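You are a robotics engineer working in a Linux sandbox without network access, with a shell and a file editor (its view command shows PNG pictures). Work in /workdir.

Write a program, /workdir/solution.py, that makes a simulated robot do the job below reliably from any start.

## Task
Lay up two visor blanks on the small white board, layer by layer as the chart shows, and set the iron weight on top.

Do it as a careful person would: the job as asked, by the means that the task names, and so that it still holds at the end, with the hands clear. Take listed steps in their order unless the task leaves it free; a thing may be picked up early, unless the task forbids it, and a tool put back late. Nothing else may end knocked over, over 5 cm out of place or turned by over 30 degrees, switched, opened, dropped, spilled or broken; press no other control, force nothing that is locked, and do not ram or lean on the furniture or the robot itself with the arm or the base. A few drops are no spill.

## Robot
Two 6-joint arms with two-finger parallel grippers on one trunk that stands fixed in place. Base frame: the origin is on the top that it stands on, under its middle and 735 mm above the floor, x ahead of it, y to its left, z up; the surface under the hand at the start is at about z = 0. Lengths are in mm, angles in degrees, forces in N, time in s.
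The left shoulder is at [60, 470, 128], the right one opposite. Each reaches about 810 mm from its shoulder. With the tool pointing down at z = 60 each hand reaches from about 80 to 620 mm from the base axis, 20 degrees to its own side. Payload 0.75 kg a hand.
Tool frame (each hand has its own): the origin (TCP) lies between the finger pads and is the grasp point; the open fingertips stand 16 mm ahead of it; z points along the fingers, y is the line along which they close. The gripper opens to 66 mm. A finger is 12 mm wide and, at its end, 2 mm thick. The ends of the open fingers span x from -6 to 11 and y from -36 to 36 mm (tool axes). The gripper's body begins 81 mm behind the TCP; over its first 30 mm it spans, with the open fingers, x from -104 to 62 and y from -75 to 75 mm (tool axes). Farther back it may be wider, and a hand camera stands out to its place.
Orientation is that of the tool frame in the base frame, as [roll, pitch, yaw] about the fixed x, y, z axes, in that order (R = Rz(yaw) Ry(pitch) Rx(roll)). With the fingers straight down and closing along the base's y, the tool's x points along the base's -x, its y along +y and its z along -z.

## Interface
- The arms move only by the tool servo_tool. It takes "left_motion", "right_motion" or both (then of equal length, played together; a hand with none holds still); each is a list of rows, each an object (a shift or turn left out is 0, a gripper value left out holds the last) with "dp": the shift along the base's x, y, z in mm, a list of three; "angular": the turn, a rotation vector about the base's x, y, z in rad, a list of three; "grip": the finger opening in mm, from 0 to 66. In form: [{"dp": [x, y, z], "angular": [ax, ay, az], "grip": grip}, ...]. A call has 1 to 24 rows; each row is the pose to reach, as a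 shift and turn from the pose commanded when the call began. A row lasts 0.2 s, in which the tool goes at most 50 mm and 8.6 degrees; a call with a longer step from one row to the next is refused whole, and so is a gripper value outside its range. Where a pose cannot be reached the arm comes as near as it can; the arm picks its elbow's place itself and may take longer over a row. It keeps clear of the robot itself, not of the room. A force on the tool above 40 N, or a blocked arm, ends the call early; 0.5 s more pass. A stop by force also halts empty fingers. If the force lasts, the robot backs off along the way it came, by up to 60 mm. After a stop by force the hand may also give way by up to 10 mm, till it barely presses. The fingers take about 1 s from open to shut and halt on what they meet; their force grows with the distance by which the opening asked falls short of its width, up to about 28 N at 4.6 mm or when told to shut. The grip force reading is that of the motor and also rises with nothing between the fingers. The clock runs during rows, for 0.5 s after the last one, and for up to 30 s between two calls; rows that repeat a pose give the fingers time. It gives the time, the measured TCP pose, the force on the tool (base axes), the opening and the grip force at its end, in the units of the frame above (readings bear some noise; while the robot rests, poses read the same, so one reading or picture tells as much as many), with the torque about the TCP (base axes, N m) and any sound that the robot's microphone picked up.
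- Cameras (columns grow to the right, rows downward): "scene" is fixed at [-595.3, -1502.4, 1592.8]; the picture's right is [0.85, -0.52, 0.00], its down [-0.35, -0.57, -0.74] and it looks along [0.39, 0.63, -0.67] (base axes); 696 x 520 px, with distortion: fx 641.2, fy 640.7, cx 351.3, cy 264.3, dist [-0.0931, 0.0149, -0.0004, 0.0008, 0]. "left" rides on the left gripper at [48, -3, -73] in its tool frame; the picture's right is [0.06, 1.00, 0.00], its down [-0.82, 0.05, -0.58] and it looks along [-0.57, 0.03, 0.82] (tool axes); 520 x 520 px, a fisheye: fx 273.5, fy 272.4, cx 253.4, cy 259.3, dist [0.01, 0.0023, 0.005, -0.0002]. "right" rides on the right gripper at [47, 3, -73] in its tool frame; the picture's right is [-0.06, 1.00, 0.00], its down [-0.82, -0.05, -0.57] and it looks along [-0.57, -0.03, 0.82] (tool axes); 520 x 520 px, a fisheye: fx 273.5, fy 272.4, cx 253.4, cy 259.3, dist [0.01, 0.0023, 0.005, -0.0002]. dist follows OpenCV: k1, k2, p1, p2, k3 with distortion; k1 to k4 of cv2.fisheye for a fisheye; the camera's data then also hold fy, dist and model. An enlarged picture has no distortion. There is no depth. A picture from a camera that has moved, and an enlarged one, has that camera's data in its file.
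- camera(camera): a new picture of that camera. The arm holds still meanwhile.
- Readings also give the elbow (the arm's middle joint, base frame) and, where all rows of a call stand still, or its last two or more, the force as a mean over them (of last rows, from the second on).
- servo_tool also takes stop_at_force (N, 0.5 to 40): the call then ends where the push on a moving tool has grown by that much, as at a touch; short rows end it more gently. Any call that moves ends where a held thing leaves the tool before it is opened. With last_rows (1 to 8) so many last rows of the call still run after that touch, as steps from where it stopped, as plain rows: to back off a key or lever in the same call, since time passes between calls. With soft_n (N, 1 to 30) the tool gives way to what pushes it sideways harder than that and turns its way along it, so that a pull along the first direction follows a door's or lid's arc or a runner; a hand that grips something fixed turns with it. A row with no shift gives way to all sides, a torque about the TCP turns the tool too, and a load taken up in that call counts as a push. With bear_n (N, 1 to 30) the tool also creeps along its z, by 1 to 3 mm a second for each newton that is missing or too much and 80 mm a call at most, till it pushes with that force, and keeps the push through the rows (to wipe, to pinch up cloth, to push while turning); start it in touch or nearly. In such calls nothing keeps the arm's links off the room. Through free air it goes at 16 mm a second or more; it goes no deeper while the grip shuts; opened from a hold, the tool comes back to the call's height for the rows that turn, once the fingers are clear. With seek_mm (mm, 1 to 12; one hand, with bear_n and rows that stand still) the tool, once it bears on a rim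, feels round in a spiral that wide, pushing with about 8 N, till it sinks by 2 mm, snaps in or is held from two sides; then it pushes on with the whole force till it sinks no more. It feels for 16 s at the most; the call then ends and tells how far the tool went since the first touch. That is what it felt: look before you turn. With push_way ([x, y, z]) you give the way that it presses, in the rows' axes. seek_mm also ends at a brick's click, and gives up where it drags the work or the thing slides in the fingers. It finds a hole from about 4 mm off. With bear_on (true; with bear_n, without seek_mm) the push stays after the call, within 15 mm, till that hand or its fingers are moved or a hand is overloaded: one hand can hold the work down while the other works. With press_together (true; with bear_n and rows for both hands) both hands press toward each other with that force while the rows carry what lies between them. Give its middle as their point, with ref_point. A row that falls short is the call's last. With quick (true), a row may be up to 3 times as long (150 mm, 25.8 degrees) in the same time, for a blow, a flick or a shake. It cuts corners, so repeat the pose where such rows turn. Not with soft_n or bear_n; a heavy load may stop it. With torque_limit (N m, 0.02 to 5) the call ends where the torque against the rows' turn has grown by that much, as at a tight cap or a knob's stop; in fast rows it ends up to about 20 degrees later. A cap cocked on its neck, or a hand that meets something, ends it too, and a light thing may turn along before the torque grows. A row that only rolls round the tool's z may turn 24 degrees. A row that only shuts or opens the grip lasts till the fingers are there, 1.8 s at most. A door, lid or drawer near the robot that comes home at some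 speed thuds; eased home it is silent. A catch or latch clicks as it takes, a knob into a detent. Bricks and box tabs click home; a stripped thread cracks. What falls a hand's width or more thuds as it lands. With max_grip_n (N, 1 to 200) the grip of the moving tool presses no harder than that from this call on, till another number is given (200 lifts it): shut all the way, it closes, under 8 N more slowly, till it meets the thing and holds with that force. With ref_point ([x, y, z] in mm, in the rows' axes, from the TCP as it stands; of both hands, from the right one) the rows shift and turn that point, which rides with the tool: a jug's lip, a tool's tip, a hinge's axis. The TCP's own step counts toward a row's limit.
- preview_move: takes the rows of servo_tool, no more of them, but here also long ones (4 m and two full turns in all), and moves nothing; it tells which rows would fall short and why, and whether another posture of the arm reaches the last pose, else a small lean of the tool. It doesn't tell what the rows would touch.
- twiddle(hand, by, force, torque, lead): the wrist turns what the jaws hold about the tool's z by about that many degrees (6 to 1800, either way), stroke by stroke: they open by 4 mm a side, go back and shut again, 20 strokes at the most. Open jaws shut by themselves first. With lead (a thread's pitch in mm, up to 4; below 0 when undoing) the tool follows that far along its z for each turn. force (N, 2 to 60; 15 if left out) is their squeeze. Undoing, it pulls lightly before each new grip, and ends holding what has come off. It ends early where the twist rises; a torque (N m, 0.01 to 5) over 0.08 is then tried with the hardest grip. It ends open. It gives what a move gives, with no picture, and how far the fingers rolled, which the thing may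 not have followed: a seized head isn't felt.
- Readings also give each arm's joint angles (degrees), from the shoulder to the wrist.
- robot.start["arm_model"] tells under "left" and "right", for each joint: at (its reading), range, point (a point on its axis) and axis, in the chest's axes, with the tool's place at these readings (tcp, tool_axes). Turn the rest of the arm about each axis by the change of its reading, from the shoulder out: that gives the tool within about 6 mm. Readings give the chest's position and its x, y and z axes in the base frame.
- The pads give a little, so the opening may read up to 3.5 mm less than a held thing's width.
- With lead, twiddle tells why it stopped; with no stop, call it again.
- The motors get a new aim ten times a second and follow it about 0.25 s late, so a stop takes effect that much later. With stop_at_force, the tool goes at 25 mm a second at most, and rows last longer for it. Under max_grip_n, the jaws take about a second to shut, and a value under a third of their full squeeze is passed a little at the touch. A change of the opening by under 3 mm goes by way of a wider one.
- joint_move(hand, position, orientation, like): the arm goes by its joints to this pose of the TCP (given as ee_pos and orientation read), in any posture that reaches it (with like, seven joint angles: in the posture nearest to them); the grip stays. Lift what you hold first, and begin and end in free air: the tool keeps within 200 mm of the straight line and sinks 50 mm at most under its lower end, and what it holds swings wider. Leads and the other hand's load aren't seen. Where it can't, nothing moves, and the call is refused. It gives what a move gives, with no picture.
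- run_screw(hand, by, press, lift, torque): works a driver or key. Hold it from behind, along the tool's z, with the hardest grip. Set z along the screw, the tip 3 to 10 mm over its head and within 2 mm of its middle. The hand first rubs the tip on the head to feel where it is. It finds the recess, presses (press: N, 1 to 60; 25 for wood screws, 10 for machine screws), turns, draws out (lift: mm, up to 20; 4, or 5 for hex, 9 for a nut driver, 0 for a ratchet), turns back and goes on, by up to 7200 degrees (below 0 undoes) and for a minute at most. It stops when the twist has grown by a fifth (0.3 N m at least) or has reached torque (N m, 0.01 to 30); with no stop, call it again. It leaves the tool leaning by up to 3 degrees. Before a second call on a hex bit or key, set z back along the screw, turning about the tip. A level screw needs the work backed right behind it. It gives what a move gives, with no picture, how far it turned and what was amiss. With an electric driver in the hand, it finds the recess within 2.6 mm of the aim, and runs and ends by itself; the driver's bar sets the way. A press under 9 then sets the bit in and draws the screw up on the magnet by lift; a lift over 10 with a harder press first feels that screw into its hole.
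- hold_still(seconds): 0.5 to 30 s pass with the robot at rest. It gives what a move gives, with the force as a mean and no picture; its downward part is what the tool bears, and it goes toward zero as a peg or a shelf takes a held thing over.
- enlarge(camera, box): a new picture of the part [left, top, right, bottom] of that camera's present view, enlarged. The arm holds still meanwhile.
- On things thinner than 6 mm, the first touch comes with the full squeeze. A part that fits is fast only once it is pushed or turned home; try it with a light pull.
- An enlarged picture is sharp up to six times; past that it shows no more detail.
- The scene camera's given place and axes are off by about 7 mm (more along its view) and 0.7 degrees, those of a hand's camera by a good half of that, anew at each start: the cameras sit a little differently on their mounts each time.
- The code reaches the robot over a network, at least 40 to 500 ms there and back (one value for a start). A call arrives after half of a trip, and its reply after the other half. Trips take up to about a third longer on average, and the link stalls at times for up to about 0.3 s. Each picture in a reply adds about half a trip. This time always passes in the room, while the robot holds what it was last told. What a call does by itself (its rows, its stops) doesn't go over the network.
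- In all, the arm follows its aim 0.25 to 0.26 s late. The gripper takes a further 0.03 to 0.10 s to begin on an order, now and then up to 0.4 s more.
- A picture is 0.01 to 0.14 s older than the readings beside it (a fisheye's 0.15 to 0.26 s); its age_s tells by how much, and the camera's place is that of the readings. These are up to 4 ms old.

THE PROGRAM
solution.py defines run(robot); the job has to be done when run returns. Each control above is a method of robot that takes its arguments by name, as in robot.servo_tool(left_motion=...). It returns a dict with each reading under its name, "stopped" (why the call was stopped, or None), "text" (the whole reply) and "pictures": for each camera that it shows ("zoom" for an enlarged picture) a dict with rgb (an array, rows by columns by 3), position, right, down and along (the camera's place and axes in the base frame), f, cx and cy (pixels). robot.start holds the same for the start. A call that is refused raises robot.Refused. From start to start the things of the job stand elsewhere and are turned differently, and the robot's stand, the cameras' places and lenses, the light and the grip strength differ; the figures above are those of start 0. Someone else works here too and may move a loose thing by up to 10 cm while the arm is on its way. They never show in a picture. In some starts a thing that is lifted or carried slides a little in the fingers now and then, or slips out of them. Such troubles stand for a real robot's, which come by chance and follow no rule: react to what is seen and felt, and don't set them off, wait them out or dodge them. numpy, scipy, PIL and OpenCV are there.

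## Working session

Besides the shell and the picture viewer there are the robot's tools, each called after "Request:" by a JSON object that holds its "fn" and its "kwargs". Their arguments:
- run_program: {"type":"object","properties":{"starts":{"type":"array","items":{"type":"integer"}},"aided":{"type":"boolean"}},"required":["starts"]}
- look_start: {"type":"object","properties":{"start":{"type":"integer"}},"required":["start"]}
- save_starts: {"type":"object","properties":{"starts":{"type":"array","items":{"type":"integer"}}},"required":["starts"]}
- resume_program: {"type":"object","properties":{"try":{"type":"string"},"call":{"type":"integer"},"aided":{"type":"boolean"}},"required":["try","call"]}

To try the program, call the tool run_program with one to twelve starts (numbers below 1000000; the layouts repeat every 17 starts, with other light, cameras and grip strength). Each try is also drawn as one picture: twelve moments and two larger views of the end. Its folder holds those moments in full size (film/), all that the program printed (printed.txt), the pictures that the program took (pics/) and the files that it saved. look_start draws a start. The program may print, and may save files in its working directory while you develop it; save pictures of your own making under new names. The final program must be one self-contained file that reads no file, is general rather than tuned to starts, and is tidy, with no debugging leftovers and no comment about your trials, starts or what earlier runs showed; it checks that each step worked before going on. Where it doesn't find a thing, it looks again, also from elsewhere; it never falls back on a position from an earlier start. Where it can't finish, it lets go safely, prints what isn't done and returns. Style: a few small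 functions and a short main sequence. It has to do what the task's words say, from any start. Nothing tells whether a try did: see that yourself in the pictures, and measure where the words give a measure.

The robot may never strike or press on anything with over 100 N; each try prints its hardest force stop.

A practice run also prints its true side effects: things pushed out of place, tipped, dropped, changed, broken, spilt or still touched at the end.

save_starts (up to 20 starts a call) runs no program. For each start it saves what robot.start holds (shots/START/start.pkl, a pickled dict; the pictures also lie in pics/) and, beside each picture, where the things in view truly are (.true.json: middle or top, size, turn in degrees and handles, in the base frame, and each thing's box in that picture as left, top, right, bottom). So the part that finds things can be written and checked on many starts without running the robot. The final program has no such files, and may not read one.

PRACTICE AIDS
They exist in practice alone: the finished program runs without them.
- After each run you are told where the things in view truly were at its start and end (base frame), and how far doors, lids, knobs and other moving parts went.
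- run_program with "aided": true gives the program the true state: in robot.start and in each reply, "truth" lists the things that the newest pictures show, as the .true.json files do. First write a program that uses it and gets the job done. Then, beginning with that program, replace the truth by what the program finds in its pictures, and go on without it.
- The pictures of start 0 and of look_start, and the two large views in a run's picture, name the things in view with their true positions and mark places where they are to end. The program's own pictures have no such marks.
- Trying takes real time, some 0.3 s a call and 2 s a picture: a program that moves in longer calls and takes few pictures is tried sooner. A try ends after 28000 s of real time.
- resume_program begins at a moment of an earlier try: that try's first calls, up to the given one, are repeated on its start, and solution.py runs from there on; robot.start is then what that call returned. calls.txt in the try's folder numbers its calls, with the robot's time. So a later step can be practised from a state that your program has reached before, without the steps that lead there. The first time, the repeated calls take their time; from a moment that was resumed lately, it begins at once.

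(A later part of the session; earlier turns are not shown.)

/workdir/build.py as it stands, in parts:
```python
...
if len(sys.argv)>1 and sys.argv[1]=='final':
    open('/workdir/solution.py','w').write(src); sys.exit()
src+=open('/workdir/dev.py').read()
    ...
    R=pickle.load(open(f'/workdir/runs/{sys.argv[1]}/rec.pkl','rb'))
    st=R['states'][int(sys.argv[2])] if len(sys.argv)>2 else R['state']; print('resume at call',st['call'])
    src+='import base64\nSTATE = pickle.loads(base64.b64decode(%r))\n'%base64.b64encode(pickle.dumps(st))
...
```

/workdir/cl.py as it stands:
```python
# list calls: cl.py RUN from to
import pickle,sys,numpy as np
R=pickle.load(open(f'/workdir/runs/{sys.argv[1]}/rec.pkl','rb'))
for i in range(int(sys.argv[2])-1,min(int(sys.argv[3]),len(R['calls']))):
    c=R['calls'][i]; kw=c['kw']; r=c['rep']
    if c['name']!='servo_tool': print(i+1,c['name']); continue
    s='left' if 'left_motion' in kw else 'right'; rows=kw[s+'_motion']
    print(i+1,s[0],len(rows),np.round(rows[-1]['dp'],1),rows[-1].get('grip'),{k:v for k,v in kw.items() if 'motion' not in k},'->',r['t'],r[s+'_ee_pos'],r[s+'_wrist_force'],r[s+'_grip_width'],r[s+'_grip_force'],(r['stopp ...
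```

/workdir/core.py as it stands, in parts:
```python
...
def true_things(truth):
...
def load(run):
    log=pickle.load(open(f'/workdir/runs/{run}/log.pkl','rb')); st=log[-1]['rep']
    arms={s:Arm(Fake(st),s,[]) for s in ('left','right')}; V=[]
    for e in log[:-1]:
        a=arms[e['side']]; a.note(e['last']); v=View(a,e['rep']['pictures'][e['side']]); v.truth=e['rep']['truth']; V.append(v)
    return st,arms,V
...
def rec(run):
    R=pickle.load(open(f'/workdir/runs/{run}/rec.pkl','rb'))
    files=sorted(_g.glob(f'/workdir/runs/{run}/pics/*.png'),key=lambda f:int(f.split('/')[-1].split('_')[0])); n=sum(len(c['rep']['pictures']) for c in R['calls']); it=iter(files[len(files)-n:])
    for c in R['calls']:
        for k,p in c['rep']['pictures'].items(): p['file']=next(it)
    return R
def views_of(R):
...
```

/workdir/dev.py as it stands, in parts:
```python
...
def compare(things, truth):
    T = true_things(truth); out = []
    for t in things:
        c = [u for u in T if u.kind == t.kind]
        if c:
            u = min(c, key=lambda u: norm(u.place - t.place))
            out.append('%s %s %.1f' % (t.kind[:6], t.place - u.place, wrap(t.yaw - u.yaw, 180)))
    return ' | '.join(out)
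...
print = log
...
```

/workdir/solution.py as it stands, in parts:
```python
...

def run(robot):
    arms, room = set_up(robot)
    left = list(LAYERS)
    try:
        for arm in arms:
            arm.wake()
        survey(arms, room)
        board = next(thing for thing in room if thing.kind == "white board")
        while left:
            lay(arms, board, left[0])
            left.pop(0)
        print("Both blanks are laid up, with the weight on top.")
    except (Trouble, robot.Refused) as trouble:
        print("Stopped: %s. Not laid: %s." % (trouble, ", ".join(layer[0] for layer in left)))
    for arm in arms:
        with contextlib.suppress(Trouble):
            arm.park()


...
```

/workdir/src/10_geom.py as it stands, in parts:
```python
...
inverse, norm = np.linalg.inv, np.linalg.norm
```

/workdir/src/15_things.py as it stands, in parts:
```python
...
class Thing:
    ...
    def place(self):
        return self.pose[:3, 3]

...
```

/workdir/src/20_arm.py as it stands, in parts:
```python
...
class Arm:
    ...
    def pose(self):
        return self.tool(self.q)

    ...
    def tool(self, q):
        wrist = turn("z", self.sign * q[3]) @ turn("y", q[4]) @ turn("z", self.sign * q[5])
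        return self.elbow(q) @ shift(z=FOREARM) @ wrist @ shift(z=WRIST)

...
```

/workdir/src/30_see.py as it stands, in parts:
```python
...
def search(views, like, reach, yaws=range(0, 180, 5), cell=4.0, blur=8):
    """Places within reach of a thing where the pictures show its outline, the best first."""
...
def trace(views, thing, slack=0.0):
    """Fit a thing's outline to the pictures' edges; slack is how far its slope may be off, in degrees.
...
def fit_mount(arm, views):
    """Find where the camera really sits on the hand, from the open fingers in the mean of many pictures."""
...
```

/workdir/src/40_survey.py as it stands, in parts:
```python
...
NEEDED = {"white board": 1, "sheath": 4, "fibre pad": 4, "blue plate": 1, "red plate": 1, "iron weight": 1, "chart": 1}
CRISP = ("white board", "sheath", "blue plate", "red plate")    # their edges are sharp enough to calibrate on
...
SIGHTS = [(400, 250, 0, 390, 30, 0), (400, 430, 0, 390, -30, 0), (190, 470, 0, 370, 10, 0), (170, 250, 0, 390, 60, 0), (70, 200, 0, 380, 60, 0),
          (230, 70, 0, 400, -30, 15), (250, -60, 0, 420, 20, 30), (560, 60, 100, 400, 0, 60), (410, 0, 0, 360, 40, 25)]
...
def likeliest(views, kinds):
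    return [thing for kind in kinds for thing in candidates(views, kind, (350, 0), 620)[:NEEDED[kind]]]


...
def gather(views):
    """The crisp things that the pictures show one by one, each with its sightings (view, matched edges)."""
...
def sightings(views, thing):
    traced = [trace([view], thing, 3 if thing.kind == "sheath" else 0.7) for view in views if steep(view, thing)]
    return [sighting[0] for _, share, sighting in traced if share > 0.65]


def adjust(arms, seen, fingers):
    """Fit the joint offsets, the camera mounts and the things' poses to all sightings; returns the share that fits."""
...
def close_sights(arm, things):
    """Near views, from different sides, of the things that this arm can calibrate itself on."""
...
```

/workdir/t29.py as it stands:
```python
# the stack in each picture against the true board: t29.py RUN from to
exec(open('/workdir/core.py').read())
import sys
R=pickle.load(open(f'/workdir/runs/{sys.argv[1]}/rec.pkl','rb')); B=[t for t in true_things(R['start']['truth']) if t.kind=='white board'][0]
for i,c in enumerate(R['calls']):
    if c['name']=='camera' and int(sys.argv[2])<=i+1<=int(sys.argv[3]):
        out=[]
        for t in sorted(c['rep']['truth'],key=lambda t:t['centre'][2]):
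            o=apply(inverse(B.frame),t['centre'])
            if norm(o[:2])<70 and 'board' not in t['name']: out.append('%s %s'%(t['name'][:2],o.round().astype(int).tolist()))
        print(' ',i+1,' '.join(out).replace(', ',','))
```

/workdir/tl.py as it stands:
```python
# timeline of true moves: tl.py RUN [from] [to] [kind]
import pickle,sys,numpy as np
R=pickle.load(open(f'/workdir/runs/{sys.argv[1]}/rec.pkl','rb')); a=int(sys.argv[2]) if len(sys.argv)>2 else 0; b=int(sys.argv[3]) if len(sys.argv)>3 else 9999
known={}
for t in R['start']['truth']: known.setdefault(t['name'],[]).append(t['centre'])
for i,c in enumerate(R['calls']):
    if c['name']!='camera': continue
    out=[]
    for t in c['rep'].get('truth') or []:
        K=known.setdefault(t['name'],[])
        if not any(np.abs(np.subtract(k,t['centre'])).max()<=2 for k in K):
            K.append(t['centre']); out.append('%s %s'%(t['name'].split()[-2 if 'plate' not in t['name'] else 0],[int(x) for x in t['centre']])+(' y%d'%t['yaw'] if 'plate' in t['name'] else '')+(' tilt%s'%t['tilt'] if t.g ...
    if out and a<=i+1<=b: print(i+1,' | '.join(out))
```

```bash
cd /workdir; python3 sm.py 030
```

```text
== 030_start1
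survey 75 calls, worst xy 11.0
0: TL f.94 w1.5 (24/30) f.86 seen 13,-6/-4 true 12,-6,0/-4 t0; PUSH f.89 seen -1,-11/0 true -0,-10,0/-0 t0;
1: TR f.83 w3.1 (33/33) f1.00 seen 0,0/0 true -1,3,-6/-1 t0;
2: TL f.89 w3.1 (38/38) f1.00 seen 0,0/0 true -1,2,-6/-3 t0;
3: TL f.92 w1.5 (24/31) f1.00 seen 5,-5/-3 true 6,-4,1/-4 t1;
4: TR f.85 w5.0 (25/28) f.82 seen 1,-1/-0 true -3,-1,0/-1 t0;
5: TL f.98 w1.5 (10/33) f.85 f.93 seen 1,2/-1 true 1,1,0/-2 t0;
6: TR f.81 w5.7 (23/28) f1.00 seen 0,0/0 true -2,2,-6/-5 t0;
7: TL f.97 w4.2 (34/46) f1.00 seen 0,0/0 true -2,2,-6/0 t0;
8: TL f.84 !!301
    Trying again: stopped in row 2 (left hand): the force on the tool passed its limit at 40 N (the readings are from after the stop); the commanded pose 
     f.95 seen 365,-151/1 true 1,1,-16/-2 t0; TL f.85 w1.7 (20/26) f.93 seen -2,-5/5 true -1,-6,1/5 t0;
9: TR f.98 w13.0 (42/51) f.84 seen -3,1/-0 true -5,1,-1/0 t0;
10: TR f.83 w21.8 (33/42) f.92 seen 0,3/0 true -1,4,-6/-46 t0;
    DONE
    
== 030_start10
survey 73 calls, worst xy 6.1
0: TL f.98 w1.9 (21/26) f1.00 seen 4,1/-3 true 5,-2,0/-2 t0;
1: TR f.75 w3.8 (34/34) f1.00 seen 0,0/0 true -4,-2,-6/-2 t0;
2: TL f.78 w5.0 (38/38) f1.00 seen 0,0/0 true -2,-0,-6/-4 t0;
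3: TL f.98 w1.8 (21/29) f.91 seen -5,-4/5 true -5,-7,0/6 t0;
4: TR f.83 w5.1 (28/30) f.83 seen 1,0/-0 true 1,-4,0/1 t0;
5: TL f.94 w1.6 (17/30) f.96 seen -7,6/-0 true -6,2,0/0 t1;
6: TR f.92 w5.8 (10/26) f.80 f1.00 seen 0,0/0 true -4,-2,-6/-3 t0;
7: TL f.83 w5.0 (30/34) f1.00 seen 0,0/0 true -3,1,-6/1 t0;
8: PUSH f.98 seen 353,-144/-4 true -6,1,-16/1 t1; TL f.58 w1.6 (24/32) f.96 seen -2,0/-1 true -2,-4,1/-0 t1;
9: TR f.81 w13.3 (40/47) f.98 seen -1,0/0 true -0,-4,0/1 t0;
10: TR f.67 w21.8 (42/54) f1.00 seen -3,-1/-0 true -0,-7,-6/-31 t0;
    DONE
    
== 030_start21
survey 71 calls, worst xy 6.0
0: TL f1.00 w1.9 (20/23) f.71 seen -8,4/-14 true -8,3,0/-14 t0; PUSH f.75 seen -8,-16/-14 true -8,-17,0/-15 t0; PUSH f.82 seen -17,4/-5 true -17,2,0/-4 t0; PUSH f.73 seen -2,11/0 true -1,9,0/-0 t0;
1: TL f.94 w4.2 (16/30) f.82 f1.00 seen 0,-0/0 true -2,-0,-6/-0 t0;
2: TL f1.00 w4.4 (28/28) f1.00 seen 0,0/0 true -1,1,-6/0 t0;
3: TL f.98 w1.7 (14/23) f.96 seen 1,5/-1 true 1,2,0/-1 t0;
4: TL f.85 w5.1 (25/30) f.84 seen -1,3/0 true -1,-0,0/0 t0;
5: TL f.96 w1.7 (17/24) f.89 seen 1,-2/2 true 1,-3,0/2 t0;
6: TR f.94 w5.4 (29/34) f1.00 seen 0,-0/0 true -3,-1,-6/7 t0;
7: TL f.89 w3.6 (34/45) f1.00 seen 0,0/0 true -2,-2,-6/-2 t1;
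8: TL f.79 w1.5 (27/33) f.96 seen 2,3/-0 true 2,2,1/-1 t1;
9: TR f.93 w13.1 (9/47) f.62 f.86 seen -5,1/1 true -6,-2,-4/-1 t0;
10: TR f.67 w23.0 (42/47) f.86 seen -0,-2/62 true -1,-1,-8/3 t0;
    DONE
    
== 030_start22

    Traceback (most recent call last):
    
    File "solution.py", line 1183, in run
    
    survey(arms, room); log(len(robot.calls), compare(room, robot.start.get('truth') or []))
    
    ~~~~~~^^^^^^^^^^^^
    
    File "solution.py", line 678, in survey
    
    raise Trouble("not all things were found")
    
    <run_path>.Trouble: not all things were found
    
    
    
== 030_start23
survey 76 calls, worst xy 8.0
0: TL f.98 w1.8 (26/27) f.96 seen 1,0/1 true 0,-5,0/1 t0;
1: TR f.83 w5.5 (38/38) f1.00 seen 0,0/0 true -6,1,-6/1 t0;
2: TL f.72 w5.7 (44/44) f1.00 seen 0,0/0 true -8,1,-6/1 t0;
3: TL f.96 w2.1 (27/27) f.88 seen -6,-4/10 true -8,-9,1/9 t0;
4: TR f.82 !!175
    Trying again: the right hand holds nothing
     f.84 seen -221,78/86 true -219,73,-34/86 t0; TR f.00
    Trying again: the blue plate has been moved
     f.77 seen -179,146/87 true -178,142,-34/86 t0; TL f.84 w5.2 (22/24) f.82 seen 0,0/0 true -1,-5,0/0 t0;
5: TL f.88 w1.8 (16/32) f.82 f.93 seen -2,4/-1 true -2,-1,0/-1 t1;
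6: TR f.92 w5.7 (27/31) f1.00 seen 0,0/0 true -6,-2,-6/3 t2;
7: TL f.92 w4.7 (44/48) f1.00 seen 0,0/0 true -5,-0,-6/1 t1;
8: PUSH f.82 seen 366,-199/4 true 2,-2,-16/1 t1; TL f.94 w1.6 (29/36) f.89 seen 3,1/-3 true 2,-5,0/-3 t0;
9: TR f.81 w13.3 (39/50) f.81 seen -5,-1/0 true -3,-6,0/0 t0;
10: TR f.89 w21.3 (35/54) f.92 seen -5,-1/30 true -3,-7,-5/38 t0;
    DONE
    
== 030_start3
survey 76 calls, worst xy 3.3
0: TL f.98 w1.6 (26/27) f.96 seen 2,2/-1 true 1,4,0/-2 t0;
1: TR f.89 w3.7 (23/25) f1.00 seen -0,0/0 true -0,1,-6/2 t0;
2: TR f.86 w4.0 (24/25) f1.00 seen -0,0/0 true -0,-1,-6/-1 t0;
3: TL f.96 w1.9 (22/30) f.93 seen -4,4/-4 true -4,6,1/-4 t1;
4: TR f.88 w5.0 (25/26) f.81 seen 2,1/-0 true 3,3,-1/0 t0;
5: TL f.98 w1.9 (22/26) f.89 seen -2,-5/-2 true -2,-3,0/-1 t1;
6: TR f.94 w4.3 (14/25) f1.00 seen -0,0/0 true 2,-3,-6/3 t0;
7: TL f.89 w4.0 (35/39) f1.00 seen -0,0/0 true 2,-0,-6/1 t1;
8: PUSH f.91 seen 315,296/73 true 3,-3,-16/-5 t1; TL f.98 w1.6 (21/30) f.91 seen -5,6/-4 true -3,8,1/-4 t2;
9: TR f.86 w13.3 (35/45) f.98 seen 9,1/-0 true 10,3,-3/0 t0;
10: TR f.92 w21.7 (35/43) f.88 seen 1,4/-0 true 3,7,-8/-69 t0;
    DONE
    
```

```bash
cd /workdir; sed -n '/LAYER 0/,/LAYER 1$/p;/LAYER 9/,/LAYER 10/p' runs/030_start21/dev.txt | cut -c1-150; python3 tl.py 030_start21 72 125; python3 t29.py 030_start21 290 355
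```

```text
LAYER 0
TAKE sheath left [256.7 345.9   6.8] (0, 41, 2) -90 0 45
   fit 74 sheath 1.00 moved [0.2 1. ] 0.2 err sheath [-0.1  0.9  1.2] 0.1
   under 78 tip [288.5 345.9  10.4] w 22.4 [13.8, -1.0, 2.5] 0.0 
   shut 81 tip [287.2 345.2  18.8] w 1.9 [4.4, -1.3, -1.7] 27.4 
   up 82 tip [258.4 346.1 117.5] w 1.9 [-0.8, 1.0, -6.2] 27.3 
   still 86 white board 20 23
   set 90 tip [247.5 223.2  33.2] w 1.7 [2.4, -2.0, -1.7] 26.4 
   fit 95 sheath 0.71 moved [-8.3  4.1] -14.0 err sheath [-0.6  0.9 -0. ] 0.5
   SEEN [-8.3  4.1 -0. ] -14.0 TRUE off goal [-7.7  3.2  0. ] yaw -14.5 tilt 0.0
PUSH left [238.1 186.4  16. ] 66.0 [ -0.6 -19.5   0. ]
   behind 99 tip [249.2 267.8  15.4] w 66.0 [0.6, -2.7, 4.8] 0.0 
   pushed 100 tip [247.9 247.3  20.1] w 66.0 [5.8, -7.6, -3.4] 0.0 
   fit 104 sheath 0.75 moved [ 0.4 -0.1] -0.3 err sheath [ 0.2  1.4 -0. ] 0.4
   SEEN [ -7.9 -15.6  -0. ] -14.3 TRUE off goal [ -8.1 -17.    0. ] yaw -14.7 tilt 0.0
PUSH left [238.  166.7  16. ] 66.0 [ 0.9 31.4  0. ]
   behind 108 tip [243.5  84.7  15.9] w 65.8 [1.3, -1.7, 8.8] 0.0 
   pushed 109 tip [245.3 117.2  19.6] w 66.0 [-4.1, 9.0, 0.7] 0.0 
   fit 112 sheath 0.82 moved [ -6.2 -13.8] 9.5 err sheath [-0.1  1.7 -0. ] -0.6
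   SEEN [-17.3   3.9  -0. ] -4.8 TRUE off goal [-17.2   2.2   0. ] yaw -4.2 tilt 0.0
PUSH left [229.2 186.4  16. ] 66.0 [21.3 -0.6  0. ]
   behind 116 tip [139.  184.6  16.2] w 66.0 [-0.5, -3.5, 15.1] 0.1 
   pushed 117 tip [161.3 184.4  18.6] w 66.0 [4.7, -8.9, -3.6] 0.1 
   fit 120 sheath 0.73 moved [-6.5  6.6] 5.3 err sheath [-0.5  1.8 -0. ] 0.6
   SEEN [-1.9 11.  -0. ] 0.5 TRUE off goal [-1.4  9.2  0. ] yaw -0.1 tilt 0.0
LAYER 1
LAYER 9
TAKE red plate right [ 377.1 -325.1    0. ] (58, 0, 14.0) 90 270 -30
   fit 307 red plate 0.93 moved [0.6 1.8] 0.0 err red pl [1.3 1.2 0. ] 0.4
   down 308 tip [ 433.4 -334.5   14.5] w 35.7 [1.7, 1.9, 3.5] 0.1 
   shut 310 tip [ 433.8 -334.7   13.8] w 13.1 [-0.6, 0.1, 0.4] 33.2 
   up 311 tip [ 434.  -334.2   93.5] w 13.1 [0.6, 0.3, -6.1] 33.3 
   still 315 white board 9 47
   fit 320 white board 0.62 moved [ 0.1 -0.4] -0.1 err white  [ 0.1  1.6 -0. ] 0.7
   set 328 tip [191.  166.1  68.5] w 13.1 [-1.6, -4.8, -2.4] 33.2 
   fit 332 red plate 0.86 moved [ 5.2 -1. ] 0.6 err red pl [0.9 3.2 4. ] 1.4
   SEEN [-5.2  1.  -0. ] 0.6 TRUE off goal [-5.9 -2.2 -4. ] yaw -0.8 tilt 0.0
LAYER 10
86 sheath [238, 190, 24]
95 sheath [239, 185, 17]
104 sheath [238, 165, 17] | white [246, 160, 8]
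112 sheath [229, 184, 17]
120 sheath [246, 191, 17]
  293 sh [0,-11,17] fi [29,17,24] fi [-35,19,24] sh [-4,14,33] sh [-3,19,39] bl [-2,16,45] fi [-37,19,47] fi [29,18,47] sh [5,9,58]
  303 sh [0,-11,17] fi [29,17,24] fi [-35,18,24] sh [-4,13,33] sh [-4,19,39] bl [-2,15,45] fi [-38,19,47] fi [28,18,47] sh [-4,15,56]
  307 sh [0,-11,17] fi [29,17,24] fi [-35,18,24] sh [-4,13,33] sh [-4,19,39] bl [-2,15,45] fi [-38,19,47] fi [28,18,47] sh [-4,15,56]
  315 sh [0,-11,17] fi [29,17,24] fi [-35,18,24] sh [-4,13,33] sh [-4,19,39] bl [-2,15,45] fi [-38,19,47] fi [28,18,47] sh [-4,15,56] re [-1,18,77]
  320 sh [0,-11,17] fi [29,17,24] fi [-35,18,24] sh [-4,13,33] sh [-4,19,39] bl [-2,15,45] fi [-38,19,47] fi [28,18,47] sh [-4,15,56]
  332 sh [0,-11,17] fi [-35,19,23] fi [29,17,24] sh [-4,13,31] sh [-28,19,37] bl [-14,16,43] fi [-62,21,44] fi [4,17,44] sh [-30,16,53] re [3,18,66]
  337 sh [0,-11,17] fi [-35,19,23] fi [29,17,24] sh [-4,13,31] sh [-28,19,37] bl [-14,16,43] fi [-62,21,44] fi [4,17,44] sh [-30,16,53] re [3,18,66]
  345 sh [0,-11,17] fi [-35,19,23] fi [29,17,24] sh [-4,13,31] sh [-28,19,37] bl [-14,16,43] fi [-62,21,44] fi [4,17,44] sh [-30,16,53] re [3,18,66] ir [-3,18,93]
  353 sh [0,-11,17] fi [29,17,21] fi [-35,19,21] sh [-4,14,26] sh [-28,20,32] fi [4,18,36] fi [-62,21,38] bl [-15,16,38] sh [-29,16,43] re [3,19,54] ir [-2,17,74]
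```

```bash
cd /workdir; sed -n '/LAYER 8/,/LAYER 9/p' runs/030_start1/dev.txt | cut -c1-170; python3 cl.py 030_start1 293 304; head -1 runs/030_start1/dev.txt; cat t24.py
```

```text
LAYER 8
TAKE sheath left [387.5 417.    7.3] (-62, 42, 2) -45 45 38
   fit 291 sheath 0.84 moved [-0.4 -1.8] -0.0 err sheath [-5.1  1.6  2. ] 0.6
   !! call 301 stopped in row 2 (left hand): the force on the tool passed its limit at 40 N (the readings are from after the stop); the commanded pose is now the measured
Trying again: stopped in row 2 (left hand): the force on the tool passed its limit at 40 N (the readings are from after the stop); the commanded pose is now the measured 
   fit 310 sheath 0.95 moved [-0.6  1. ] 0.2 err sheath [-6.5  1.   5.7] 1.1
   SEEN [ 365.4 -151.2  -42.8] 0.7 TRUE off goal [  0.7   1.1 -15.7] yaw -1.8 tilt 0.3
TAKE sheath left [387.8 416.   11.2] (0, 43, 2) -75 15 38
   fit 314 sheath 0.85 moved [ 0.5 -2.2] -0.9 err sheath [-4.4  1.6  6.1] 0.2
   under 324 tip [424.2 418.   10.2] w 20.4 [9.1, 12.1, 31.5] 0.1 
   shut 327 tip [418.6 398.5  13.5] w 1.7 [6.0, -0.3, 8.0] 33.0 
   up 328 tip [377.1 400.2 130.8] w 1.7 [-0.2, 0.6, -6.1] 32.9 
   still 331 white board 20 26
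   set 332 tip [284.7  49.3  71.2] w 1.7 [-9.7, 10.7, -0.7] 32.8 
   fit 337 sheath 0.93 moved [1.7 4.9] 4.6 err sheath [-1.5 -0.4 -0.7] -0.1
   SEEN [-1.7 -4.9  0. ] 4.6 TRUE off goal [-1.4 -6.4  0.8] yaw 4.7 tilt 0.4
LAYER 9
293 l 1 [-2.8  1.3 -3.1] None {} -> 650.7 [448.8, 489.1, 12.6] [-10.3, -2.7, 12.0] 20.2 0.2 
294 l 1 [-4.   1.4 -3.5] None {} -> 651.5 [448.8, 489.1, 12.5] [4.3, -1.6, 17.7] 20.4 0.0 
295 l 1 [-1.4  1.8 -2.2] None {} -> 652.3 [448.8, 489.4, 12.1] [2.8, -2.8, 20.1] 19.9 0.1 
296 l 1 [-1.3  1.8 -1.9] None {} -> 653.2 [448.9, 489.4, 12.0] [10.3, -2.3, 23.7] 19.5 0.1 
297 l 5 [ -9.3 -11.4  11.6] None {} -> 654.8 [439.3, 489.0, 13.6] [19.2, 6.1, 12.7] 22.1 0.1 
298 l 4 [ -9.3 -11.3 -14.3] None {} -> 656.2 [434.7, 486.1, 12.8] [5.5, 8.9, 20.6] 21.8 0.0 
299 l 2 [ 2.2 -6.6 -1.6] None {} -> 657.2 [434.4, 485.7, 12.5] [-1.2, 12.9, 24.1] 21.8 0.0 
300 l 2 [ 1.3 -6.4 -2.7] None {} -> 658.2 [434.5, 485.5, 12.1] [-5.8, 17.4, 28.9] 21.4 0.0 
301 l 2 [-1.2 -6.8 -2.5] None {} -> 659.5 [434.1, 485.6, 13.2] [-0.6, 0.8, 5.0] 21.4 0.0 stopped in row 2 (left hand): the force 
302 l 4 [0. 0. 0.] 22.0 {'max_grip_n': 200} -> 660.9 [434.1, 485.6, 13.3] [-1.1, 1.1, 3.1] 21.4 0.0 
303 l 4 [ 9.5 10.2 12.3] None {} -> 662.3 [443.6, 494.5, 28.0] [-12.0, -2.7, -0.3] 22.1 0.1 
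304 l 9 [ 3.  -0.8 63.2] None {} -> 664.7 [445.7, 495.1, 75.1] [-1.2, 0.2, -6.4] 22.1 0.1 
75 white  [-0.4  3.   0. ] 0.6 | sheath [-3.3  3.4  1. ] 0.6 | sheath [-6.4 -0.1  0.8] 1.3 | sheath [-2.8  0.7  0.7] 0.5 | sheath [-6.8  2.   1.8] 0.6 | blue p [0.5 2.5 0. ] -0.1 | red pl [-0.2  2.4  0. ] 0.1 | fibre  [-0.5  4.   0. ] 5.0 | fibre  [-4.  6.  0.] -5.0 | fibre  [-0.2  5.   0. ] -5.0 | fibre  [0.5 3.  0. ] -5.0 | iron w [ 6. 11.  0.] -49.0 | chart [ 0.8 -2.8  0. ] 2.0
exec(open('/workdir/core.py').read())
import sys,time
R=rec(sys.argv[1]); arms,room,V=views_of(R); V=V[:16]; T=true_things(R['start']['truth'])
fingers=[fit_mount(a,[v for v in V if v.arm is a]) for a in arms]
print(adjust(arms,gather(V),fingers),[a.offset for a in arms])
for k in NEEDED:
    c=search(V,Thing(k,shift(350,0,5*(k=='sheath'))),620,[0] if k=='iron weight' else range(0,180,5)) if k!='chart' else candidates(V,k,(350,0),620)
    print(k,[(t.place[:2].round().tolist(),round(float(getattr(t,'score',0)),2),on_table(t,room)) for t in c[:6]])
x,y=np.meshgrid(np.arange(750,-100,-2.),np.arange(700,-700,-2.),indexing='ij')
ims=[]
for ch in range(3):
    CUES['c%d'%ch]=lambda *rgb,ch=ch: rgb[ch]
    ims.append(np.nan_to_num(np.exp(from_above(V,'c%d'%ch,x,y,3))*90).clip(0,255).astype(np.uint8))
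cv2.imwrite('/workdir/view/m.png',np.dstack(ims[::-1]))
x,y=np.meshgrid(np.arange(220,-60,-1.),np.arange(-40,-280,-1.),indexing='ij')
ims=[]
for vs in [V]+[[v] for v in V]:
    im=from_above(vs,'blue',x,y,1)
    if np.isfinite(im).mean()>0.3: ims.append(cv2.applyColorMap((np.nan_to_num(im,nan=-1)*100+100).clip(0,255).astype(np.uint8),cv2.COLORMAP_JET)); print(len(vs),vs[0].pose[:3,3].round(),np.nanpercentile(im,[5,50,95]))
grid(ims,5)
```

```bash
cd /workdir; python3 cl.py 030_start21 311 332; python3 - <<'EOF'
import pickle
R=pickle.load(open('/workdir/runs/030_start21/rec.pkl','rb'))
for n in (307,315,320,332):
    for t in R['calls'][n-1]['rep']['truth']:
        if 'red' in t['name']: print(n,{k:v for k,v in t.items() if k in('centre','yaw','tilt','foot_top_z','size')})
EOF
python3 t13.py 030_start21 315:white 320: 332: 86: | tail -1; ls runs/030_start21/film
```

```text
311 r 11 [-1.3 -1.9 89.6] None {} -> 798.0 [437.5, -331.8, 113.2] [0.6, 0.3, -6.1] 13.1 33.3 
312 r 24 [-41.8 278.2  -1.6] None {} -> 803.8 [396.8, -58.7, 123.7] [-5.6, -8.8, -1.9] 13.1 32.7 
313 r 24 [-209.3  213.7    9.6] None {} -> 809.6 [190.7, 154.9, 128.1] [-3.0, -14.9, -2.8] 13.1 32.6 
314 r 5 [ -2.1   1.4 -39.2] None {} -> 811.5 [188.8, 158.8, 93.8] [1.0, 1.8, 3.0] 13.1 33.5 
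315 camera
316 r 7 [ 1.7 -0.4 75.3] None {} -> 814.5 [188.3, 159.8, 136.6] [-0.1, 1.0, -5.4] 13.1 32.7 
317 r 24 [ 163.4 -561.9  150.7] None {} -> 820.3 [356.5, -399.7, 320.0] [6.5, 2.3, 4.1] 13.3 32.9 
318 r 7 [-74.9 -75.9  -3. ] None {} -> 822.6 [281.5, -475.3, 320.2] [5.9, 1.5, 3.4] 13.3 33.0 
319 l 15 [ -18.4 -324.7 -145.9] 66.0 {} -> 826.6 [257.4, 148.6, 173.5] [-3.8, 8.1, -2.5] 66.0 0.1 
320 camera
321 l 15 [ 18.4 324.7 145.9] None {} -> 831.2 [283.7, 468.8, 319.3] [7.2, -1.4, 4.7] 66.0 0.0 
322 r 24 [122.7 362.5 -56.9] None {} -> 837.0 [398.9, -117.9, 259.9] [-6.5, -7.1, -5.2] 13.3 33.1 
323 r 18 [-210.7  274.3 -126.8] None {} -> 841.5 [190.9, 155.8, 129.3] [-4.3, -16.0, -4.3] 13.3 32.8 
324 r 5 [ -2.9   0.4 -40.8] None {} -> 843.5 [187.9, 158.1, 93.0] [0.2, 2.6, 2.8] 13.3 32.6 
325 r 4 [  0.4   1.2 -12.6] None {} -> 845.2 [187.1, 159.7, 84.1] [0.9, 2.3, 4.4] 13.3 33.2 
326 r 2 [ 2.  -0.5 -3.8] None {} -> 846.5 [187.3, 159.7, 80.0] [-2.3, -5.0, 4.2] 13.3 33.0 
327 r 1 [ 2.4 -0.8  5.9] None {} -> 847.6 [186.9, 159.3, 77.1] [0.7, 8.0, 3.7] 13.1 32.7 
328 r 2 [ 2.4  3.2 15. ] None {} -> 849.0 [188.8, 159.0, 80.6] [-1.6, -4.8, -2.4] 13.1 33.2 
329 r 4 [-1.2 -0.9 -3.9] 36.0 {'max_grip_n': 200} -> 850.7 [190.0, 158.5, 81.2] [-0.4, -0.9, -0.2] 36.0 0.2 
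330 r 8 [-1.9 -0.8 74.3] None {} -> 853.2 [191.7, 159.0, 157.4] [-2.8, -13.3, -4.3] 36.0 0.1 
331 r 4 [ 42.6 -49.1  43.9] 66.0 {} -> 855.0 [232.5, 116.4, 185.3] [1.0, 1.5, -4.0] 66.0 0.0 
332 camera
307 {'centre': [375.0, -328.0, 13.0], 'size': [140.0, 100.0, 25.0], 'yaw': -9.0, 'tilt': 0, 'foot_top_z': [0.0, 25.0]}
315 {'centre': [246.0, 162.0, 77.0], 'size': [140.0, 100.0, 25.0], 'yaw': 178.0, 'tilt': 1, 'foot_top_z': [63.0, 91.0]}
320 {'centre': [278.0, -528.0, 296.0], 'size': [140.0, 100.0, 25.0], 'yaw': 90.0, 'tilt': 21, 'foot_top_z': [264.0, 327.0]}
332 {'centre': [242.0, 162.0, 66.0], 'size': [140.0, 100.0, 25.0], 'yaw': 177.0, 'tilt': 3, 'foot_top_z': [50.0, 81.0]}
315 white board [248. 162.   0.] [17.27 15.57  0.  ] -10.354385615063961 0.28205128205128205
00_0s.png
01_34s.png
02_68s.png
03_133s.png
04_165s.png
05_221s.png
06_279s.png
07_346s.png
08_433s.png
09_606s.png
10_748s.png
11_918s.png
```

View /workdir/view/m.png

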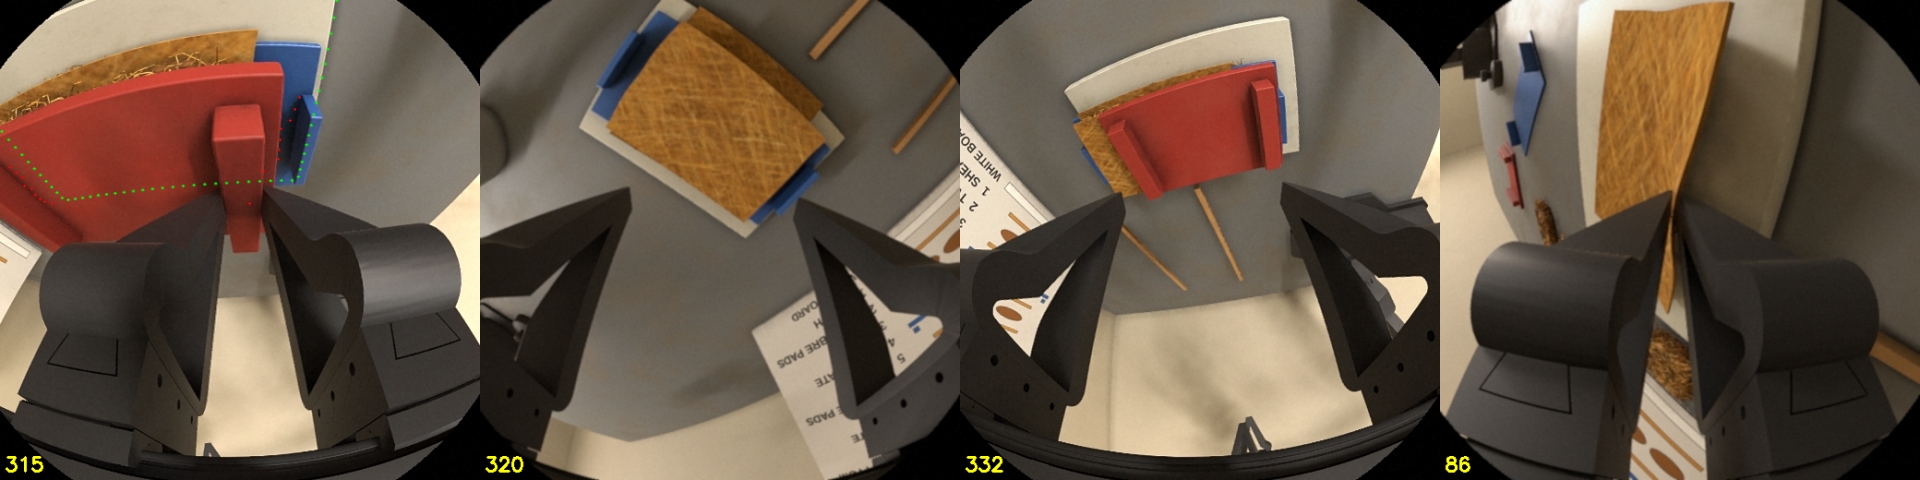

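```bash
cd /workdir; cat > replay.py <<'EOF'
# replay.py RUN from to : build a program that repeats these calls with a picture after each
import pickle,sys
R=pickle.load(open(f'/workdir/runs/{sys.argv[1]}/rec.pkl','rb')); C=[(i+1,c['name'],c['kw']) for i,c in enumerate(R['calls']) if int(sys.argv[2])<=i+1<=int(sys.argv[3])]
open('/workdir/solution.py','w').write('C=%r\n'%C+'''
def run(robot):
    f=open('dev.txt','w')
    for n,name,kw in C:
        if name!='servo_tool': continue
        side='left' if 'left_motion' in kw else 'right'
        r=robot.servo_tool(**kw); T=robot.camera(camera=side)['truth']; B=[t for t in T if 'board' in t['name']]
        print(n,r[side+'_ee_pos'],' '.join('%s%s'%(t['name'][:2],[int(x) for x in t['centre']])+('t%d'%t['tilt'] if t.get('tilt') else '') for t in sorted(T,key=lambda t:t['centre'][2]) if t['centre'][2]>15 and 'chart' not in t['name'] and 'iron' not in t['name']).replace(', ',','),file=f,flush=True)
''')
print('resume at',int(sys.argv[2])-1)
EOF
python3 replay.py 030_start21 322 331
```

```text
resume at 321
```

Request:
{"fn": "resume_program", "kwargs": {"try": "030_start21", "call": 321, "aided": true}}

```text
start 21: the program ran to its end; ended at 862 s after 20 calls; force stops 0; side effects: none; picture: runs/031_start21/film.png
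truly, at the start (base frame, mm): sheath piece middle [255.0, 345.0, 7.0], its own corners [[305.0, 276.0, 12.0], [305.0, 415.0, 12.0], [207.0, 416.0, 1.0], [206.0, 274.0, 1.0]], 100% lying open; sheath piece middle [255.0, 515.0, 7.0], its own corners [[305.0, 445.0, 12.0], [304.0, 585.0, 12.0], [205.0, 585.0, 1.0], [204.0, 444.0, 1.0]], 100% lying open; sheath piece middle [395.0, 345.0, 7.0], its own corners [[445.0, 274.0, 12.0], [443.0, 414.0, 12.0], [346.0, 414.0, 1.0], [346.0, 275.0, 1.0]], 100% lying open; sheath piece middle [395.0, 515.0, 7.0], its own corners [[445.0, 445.0, 12.0], [444.0, 584.0, 12.0], [344.0, 586.0, 1.0], [344.0, 445.0, 1.0]], 100% lying open; fibre pad middle [430.0, 210.0, 7.0]; fibre pad middle [430.0, 115.0, 7.0]; fibre pad middle [430.0, 20.0, 7.0]; fibre pad middle [405.0, -76.0, 7.0]; blue parting plate middle [207.0, -114.0, 11.0], turned 127.0 degrees; red press plate middle [375.0, -328.0, 13.0], turned -9.0 degrees; iron weight middle [136.0, -344.0, 23.0], turned 1.0 degrees; small white board middle [246.0, 180.0, 8.0], turned 178.0 degrees; layer chart middle [600.0, 141.0, 133.0], turned -96.0 degrees
truly, at the end (base frame, mm): sheath piece middle [246.0, 191.0, 17.0], its own corners [[316.0, 239.0, 17.0], [177.0, 243.0, 17.0], [173.0, 144.0, 17.0], [315.0, 139.0, 17.0]], 100% lying open; sheath piece middle [250.0, 167.0, 31.0], its own corners [[323.0, 213.0, 30.0], [183.0, 221.0, 31.0], [177.0, 121.0, 32.0], [317.0, 111.0, 31.0]], 100% lying open; sheath piece middle [273.0, 164.0, 53.0], its own corners [[348.0, 207.0, 54.0], [209.0, 219.0, 51.0], [199.0, 122.0, 52.0], [337.0, 108.0, 54.0]], 100% lying open; sheath piece middle [272.0, 160.0, 37.0], its own corners [[345.0, 207.0, 36.0], [206.0, 213.0, 38.0],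 [199.0, 113.0, 39.0], [340.0, 105.0, 37.0]], 100% lying open; fibre pad middle [306.0, 158.0, 44.0]; fibre pad middle [216.0, 164.0, 24.0]; fibre pad middle [280.0, 160.0, 23.0]; fibre pad middle [240.0, 163.0, 44.0]; blue parting plate middle [257.0, 165.0, 43.0], turned 177.0 degrees; red press plate middle [243.0, 163.0, 66.0], turned 178.0 degrees; iron weight middle [136.0, -344.0, 23.0], turned 1.0 degrees; small white board middle [248.0, 162.0, 8.0], turned 177.0 degrees; layer chart middle [600.0, 141.0, 133.0], turned -96.0 degrees
```

```bash
cd /workdir; cat runs/031*/dev.txt; cat > t34.py <<'EOF'
# replay the survey on a run's pictures, with its inner figures
exec(open('/workdir/core.py').read())
import sys
for run in sys.argv[1:]:
    R=rec(run); arms,room,V=views_of(R); T=R['start']['truth']
    side=[v.arm.side[0] for v in V]; groups=[]
    for v in V:
        if not groups or groups[-1][-1].arm is not v.arm or len(groups)==2 and len(groups[-1])>=len(SIGHTS): groups.append([])
        groups[-1].append(v)
    first=groups[0]+groups[1]; close=groups[2]+groups[3][:len(close_sights(arms[0],[t for t in true_things(T) if t.kind in CRISP]))]
    print(run,[len(g) for g in groups[:4]])
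    fingers=[fit_mount(a,[v for v in first if v.arm is a]) for a in arms]
    seen=gather(first); print(' stage 1 %.2f'%adjust(arms,seen,fingers),[(t.kind[:2],len(s)) for t,s in seen.items()],*[a.offset.round(1) for a in arms])
    things=likeliest(first,NEEDED); print(' ',len(things),compare(things,T))
    room+=things; crisp=[t for t in things if t.kind in CRISP]; views=first+close
    seen={t:sightings(views,t) for t in crisp}; print(' stage 2 %.2f'%adjust(arms,seen,fingers),[(t.kind[:2],len(s)) for t,s in seen.items()],*[a.offset.round(1) for a in arms])
    others=likeliest(views,[k for k in NEEDED if k not in CRISP]); print(' ',compare(crisp+others,T))
EOF
python3 t34.py 030_start22 030_start1
```

```text
322 [398.8, -118.6, 259.4] sh[246,191,17] fi[216,164,24] fi[280,161,24] sh[250,167,33] sh[249,161,39] bl[247,165,45]t1 fi[283,160,47] fi[217,163,47] sh[249,165,56] re[442,-150,236]t10
323 [189.8, 155.4, 130.0] sh[246,191,17] fi[216,164,24] fi[280,161,24] sh[250,167,33] sh[249,161,39] bl[247,165,45]t1 fi[283,160,47] fi[217,163,47] sh[249,165,56] re[246,158,109]t2
324 [187.3, 157.9, 92.5] sh[246,191,17] fi[216,164,24] fi[280,161,24] sh[250,167,33] sh[249,161,39] bl[247,165,45]t1 fi[283,160,47] fi[217,163,47] sh[249,165,56] re[244,161,72]t1
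325 [187.5, 159.6, 84.1] sh[246,191,17] fi[216,164,23] fi[280,161,23] sh[251,167,30] sh[250,161,36] fi[285,160,42] bl[248,165,42]t1 fi[219,163,43] sh[252,166,50] re[244,163,64]t1
326 [186.5, 160.5, 81.1] sh[246,191,17] fi[281,160,22] fi[217,164,23] sh[252,167,29] sh[255,161,35] fi[290,160,40] fi[224,164,41] bl[250,165,41]t1 sh[258,165,48] re[244,164,62]t1
327 [186.0, 158.6, 79.5] sh[246,191,17] fi[281,160,22] fi[217,164,23] sh[253,166,28] sh[264,160,34] fi[300,158,39] bl[252,164,40]t2 fi[233,162,41] sh[268,163,46] re[244,162,60]t1
328 [189.6, 159.0, 83.8] sh[246,191,17] fi[281,160,23] fi[216,164,24] sh[252,167,31] sh[275,160,36] fi[309,158,42] bl[260,165,42]t2 fi[243,163,44] sh[276,164,51] re[247,162,65]t1
329 [191.1, 159.6, 84.1] sh[246,191,17] fi[280,160,23] fi[216,164,24] sh[250,167,31] sh[272,160,37] bl[257,165,43]t1 fi[306,158,44] fi[240,163,44] sh[273,164,53] re[243,163,66]t2
330 [192.2, 158.8, 158.1] sh[246,191,17] fi[280,160,23] fi[216,164,24] sh[250,167,31] sh[272,160,37] bl[257,165,43]t1 fi[306,158,44] fi[240,163,44] sh[273,164,53] re[243,163,66]t2
331 [232.5, 116.5, 184.8] sh[246,191,17] fi[280,160,23] fi[216,164,24] sh[250,167,31] sh[272,160,37] bl[257,165,43]t1 fi[306,158,44] fi[240,163,44] sh[273,164,53] re[243,163,66]t2
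030_start22 [9, 9, 5, 16]
 stage 1 0.88 [('wh', 9), ('sh', 4), ('sh', 4), ('sh', 3), ('sh', 2), ('bl', 9), ('re', 3)] [-0.3  0.4 -0.9  2.3  0.7  0.9] [ 1.3  2.  -2.3 -4.3  2.   0.4]
  13 white  [-5. -3.  0.] -1.0 | sheath [-1.11 -0.75 -0.51] -5.4 | sheath [-1.86 -1.25 -0.51] -4.8 | sheath [-0.36 -3.25 -0.51] 4.8 | sheath [-0.61 -2.75 -0.51] 0.0 | fibre  [-4. -2.  0.] 0.0 | fibre  [-4.   -3.25  0.  ] -5.4 | fibre  [-3.5 -1.5  0. ] -5.0 | fibre  [-4.5  -0.25  0.  ] 5.4 | blue p [-7. -6.  0.] -3.0 | red pl [-8.  1.  0.] -1.0 | iron w [ 3. 16.  0.] 87.0 | chart [-2.12 -2.68  0.  ] -1.0
 stage 2 0.83 [('wh', 19), ('sh', 10), ('sh', 13), ('sh', 8), ('sh', 7), ('bl', 15), ('re', 5)] [-0.3 -0.5  0.1  2.7 -0.1  0.7] [ 1.5  0.4  0.1 -4.8  0.4  0.3]
  white  [-3.51 -4.38  0.  ] -0.9 | sheath [ 1.06 -1.11  0.2 ] -0.3 | sheath [-0.49 -3.09 -1.86] -0.4 | sheath [ 0.45 -3.58 -1.41] -0.3 | sheath [-0.68 -2.71 -2.74] 0.3 | blue p [-4.69 -3.87  0.  ] -0.6 | red pl [-3.5  -3.95  0.  ] 0.1 | fibre  [-4.5  -4.25  0.  ] 0.4 | fibre  [-4.   -3.25  0.  ] 4.6 | fibre  [-3.5 -5.5  0. ] -5.0 | fibre  [-4. -6.  0.] -5.0 | iron w [ 7. 16.  0.] 87.0 | chart [-2.12 -7.68  0.  ] -1.0
030_start1 [9, 9, 5, 11]
 stage 1 0.94 [('sh', 5), ('sh', 5), ('sh', 3), ('sh', 2), ('wh', 8), ('bl', 10), ('re', 2)] [-1.4 -0.9  0.6  4.1  2.  -3.5] [-0.7 -0.7  0.8  3.5 -0.8 -0.8]
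  13 white  [-3. -2.  0.] 0.0 | sheath [-5.11  3.75 -0.51] -0.4 | sheath [-8.61  1.25 -0.51] 5.0 | sheath [-5.86  2.75 -0.51] 0.2 | sheath [-4.36  1.   -0.51] 4.8 | fibre  [-4.  2.  0.] 0.0 | fibre  [-4.5  4.   0. ] 5.0 | fibre  [-3.5  7.   0. ] -5.0 | fibre  [-4.25  5.    0.  ] -5.0 | blue p [-4.  1.  0.] -1.0 | red pl [-1.  7.  0.] -1.0 | iron w [ 2. 11.  0.] -49.0 | chart [-4.22  2.35  0.  ] 0.0
 stage 2 0.93 [('wh', 21), ('sh', 9), ('sh', 8), ('sh', 10), ('sh', 7), ('bl', 14), ('re', 6)] [-2.1 -0.7  0.4  4.4  2.1 -3.8] [-0.8 -0.5  0.7  3.2 -0.8 -0.8]
  white  [-0.43  3.04  0.  ] 0.6 | sheath [-3.31  3.4   1.  ] 0.6 | sheath [-6.36 -0.12  0.78] 1.3 | sheath [-2.82  0.68  0.65] 0.5 | sheath [-6.85  1.99  1.78] 0.6 | blue p [0.49 2.53 0.  ] -0.1 | red pl [-0.22  2.37  0.  ] 0.1 | fibre  [-0.5  4.   0. ] 5.0 | fibre  [-4.  6.  0.] -5.0 | fibre  [-0.25  5.    0.  ] -5.0 | fibre  [0.5 3.  0. ] -5.0 | iron w [ 6. 11.  0.] -49.0 | chart [ 0.79 -2.83  0.  ] 2.0
```

```bash
cd /workdir; cat > t35.py <<'EOF'
# close looks before picks: fitted height with slack, and the force when down
exec(open('/workdir/core.py').read())
import sys,re
for p in sys.argv[2:]:
  for d in sorted(_g.glob(f'/workdir/runs/{p}*')):
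    run=d.split('/')[-1]; R=rec(run); S=R['states']
    if not S: continue
    arms,room,V=views_of(R); V={v.call:v for v in V}
    for a,dd in zip(arms,S[0]['arms']): a.offset,a.mount=dd['offset'],dd['mount']
    L=[l.split() for l in open(d+'/dev.txt')]; out=[]
    for i,w in enumerate(L):
        if w and w[0]=='TAKE' and w[1]==sys.argv[1] and L[i+1][0]=='fit':
            v=V[int(L[i+1][1])]; u=min([u for u in true_things(v.truth) if u.kind.startswith(w[1])],key=lambda u:norm(u.place-v.tool[:3,3]))
            t,sh,_=trace([v],u); t,sh,_=trace([v],t,2)
            nx=' '.join(L[i+2]); m=re.search(r', (\S+)\] \S+$',nx)
            out.append('%s %.1f s%.1f (%s,%d)'%(v.arm.side[0],t.place[2]-u.place[2],np.degrees(np.arccos(min(1,t.pose[:3,2]@u.pose[:3,2]))),m.group(1) if m else '!!',int(L[i+2][1 if m else 2])-v.call if L[i+2][0] in('under','down','!!') else 0))
    print(run,' | '.join(out))
EOF
python3 t35.py sheath 026 028 030; for k in blue red iron fibre; do echo $k; python3 t35.py $k 030; done
```

```text
026_start13 l 2.2 s2.0 (7.7,10) | l 0.7 s0.3 (2.4,3) | l 2.2 s0.7 (6.2,4) | l 2.9 s0.6 (8.0,10)
026_start4 l -1.5 s1.1 (1.2,4) | l -0.5 s0.5 (-4.0,7) | l 1.2 s1.5 (7.3,6) | l -3.1 s0.1 (-4.0,2)
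026_start7 l 1.9 s0.2 (4.1,10) | l 1.1 s0.9 (-2.0,4) | l 2.6 s1.0 (0.0,3) | l 1.4 s0.7 (0.2,3)
026_start8 l -1.3 s0.5 (1.8,7) | l -0.4 s1.1 (-3.3,2) | l -1.1 s0.9 (-3.4,6) | l -2.7 s0.7 (-4.6,4)
028_start17 l 0.6 s1.5 (4.0,7) | l -0.2 s0.3 (2.7,7) | l 1.5 s0.2 (-2.8,6) | l 1.3 s0.6 (-2.9,4)
028_start19 l 2.2 s1.6 (-0.3,5) | l 1.2 s0.3 (-3.9,3) | l 3.3 s1.3 (-4.2,3) | l -0.1 s1.0 (-3.3,6)
028_start21 l 2.2 s0.5 (9.0,9) | l 1.0 s0.9 (-2.1,3) | l 1.4 s1.0 (0.1,3) | l 2.0 s1.0 (-1.0,4) | l 2.0 s16.8 (!!,0)
028_start22 l 1.1 s0.6 (9.4,5)
028_start9 l -1.3 s0.5 (6.6,10) | l -0.5 s0.2 (-2.3,7) | l 1.8 s0.7 (-0.5,8) | l 0.4 s0.8 (0.0,2)
030_start1 l 2.4 s2.6 (29.6,10) | l 0.7 s1.2 (27.7,9) | l 1.0 s0.5 (16.0,5) | l 4.1 s1.5 (!!,10) | l 3.8 s1.6 (31.5,10)
030_start10 l -1.0 s0.6 (-4.5,4) | l -2.4 s0.8 (-3.4,8) | l -1.8 s0.9 (0.0,6) | l -4.9 s1.0 (-5.1,3)
030_start21 l 1.8 s0.5 (2.5,4) | l 0.4 s0.8 (2.1,4) | l 1.9 s1.1 (-0.2,2) | l 0.3 s0.7 (-0.8,3)
030_start23 l -0.0 s0.8 (-4.9,3) | l -0.1 s1.2 (-4.4,3) | l 1.2 s1.2 (-4.2,7) | l -2.5 s0.6 (-3.6,5)
030_start3 l 1.4 s1.1 (-2.7,6) | l 0.2 s0.8 (-6.0,4) | l -0.2 s0.4 (-3.2,2) | l -0.4 s0.3 (-3.0,4)
blue
030_start1 r -2.1 s0.8 (-5.4,5)
030_start10 r -1.8 s1.2 (5.1,5)
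030_start21 l -0.5 s0.2 (4.0,1)
030_start23 r 10.7 s12.3 (5.6,1) | r -0.0 s0.0 (!!,0) | l 0.0 s0.3 (-0.3,3)
030_start3 r -1.5 s1.3 (-4.4,3)
red
030_start1 r -1.0 s1.0 (4.4,1)
030_start10 r -3.0 s0.4 (4.2,1)
030_start21 r 0.6 s0.7 (3.5,1)
030_start23 r -2.4 s0.5 (4.3,1)
030_start3 r -2.2 s0.9 (0.3,3)
iron
030_start1 r -2.8 s0.4 (3.3,1)
030_start10 r -1.7 s0.3 (5.4,1)
030_start21 r -0.1 s0.4 (3.7,1)
030_start23 r -2.6 s2.1 (4.2,1)
030_start3 r -2.8 s0.5 (5.6,1)
fibre
030_start1 r -0.6 s1.3 (3.1,1) | l -0.1 s0.5 (2.3,2) | r -1.2 s0.6 (7.1,2) | l 0.0 s2.3 (6.3,3)
030_start10 r -7.1 s0.2 (3.6,1) | l -2.4 s16.1 (3.5,1) | r -2.0 s1.8 (3.8,1) | l -4.3 s2.9 (-1.9,3)
030_start21 l -2.8 s0.6 (-0.5,3) | l 0.5 s4.3 (-0.8,2) | r -2.8 s1.9 (3.8,1) | l -4.5 s0.6 (6.8,2)
030_start23 r -4.1 s0.6 (-0.2,3) | l -10.6 s0.5 (-4.3,5) | r -5.1 s1.3 (3.0,1) | l -1.2 s5.4 (3.5,1)
030_start3 r 0.1 s4.2 (-2.0,5) | r -3.2 s2.1 (-0.4,5) | r -4.7 s1.4 (-0.4,4) | l -0.2 s3.0 (-2.6,4)
```

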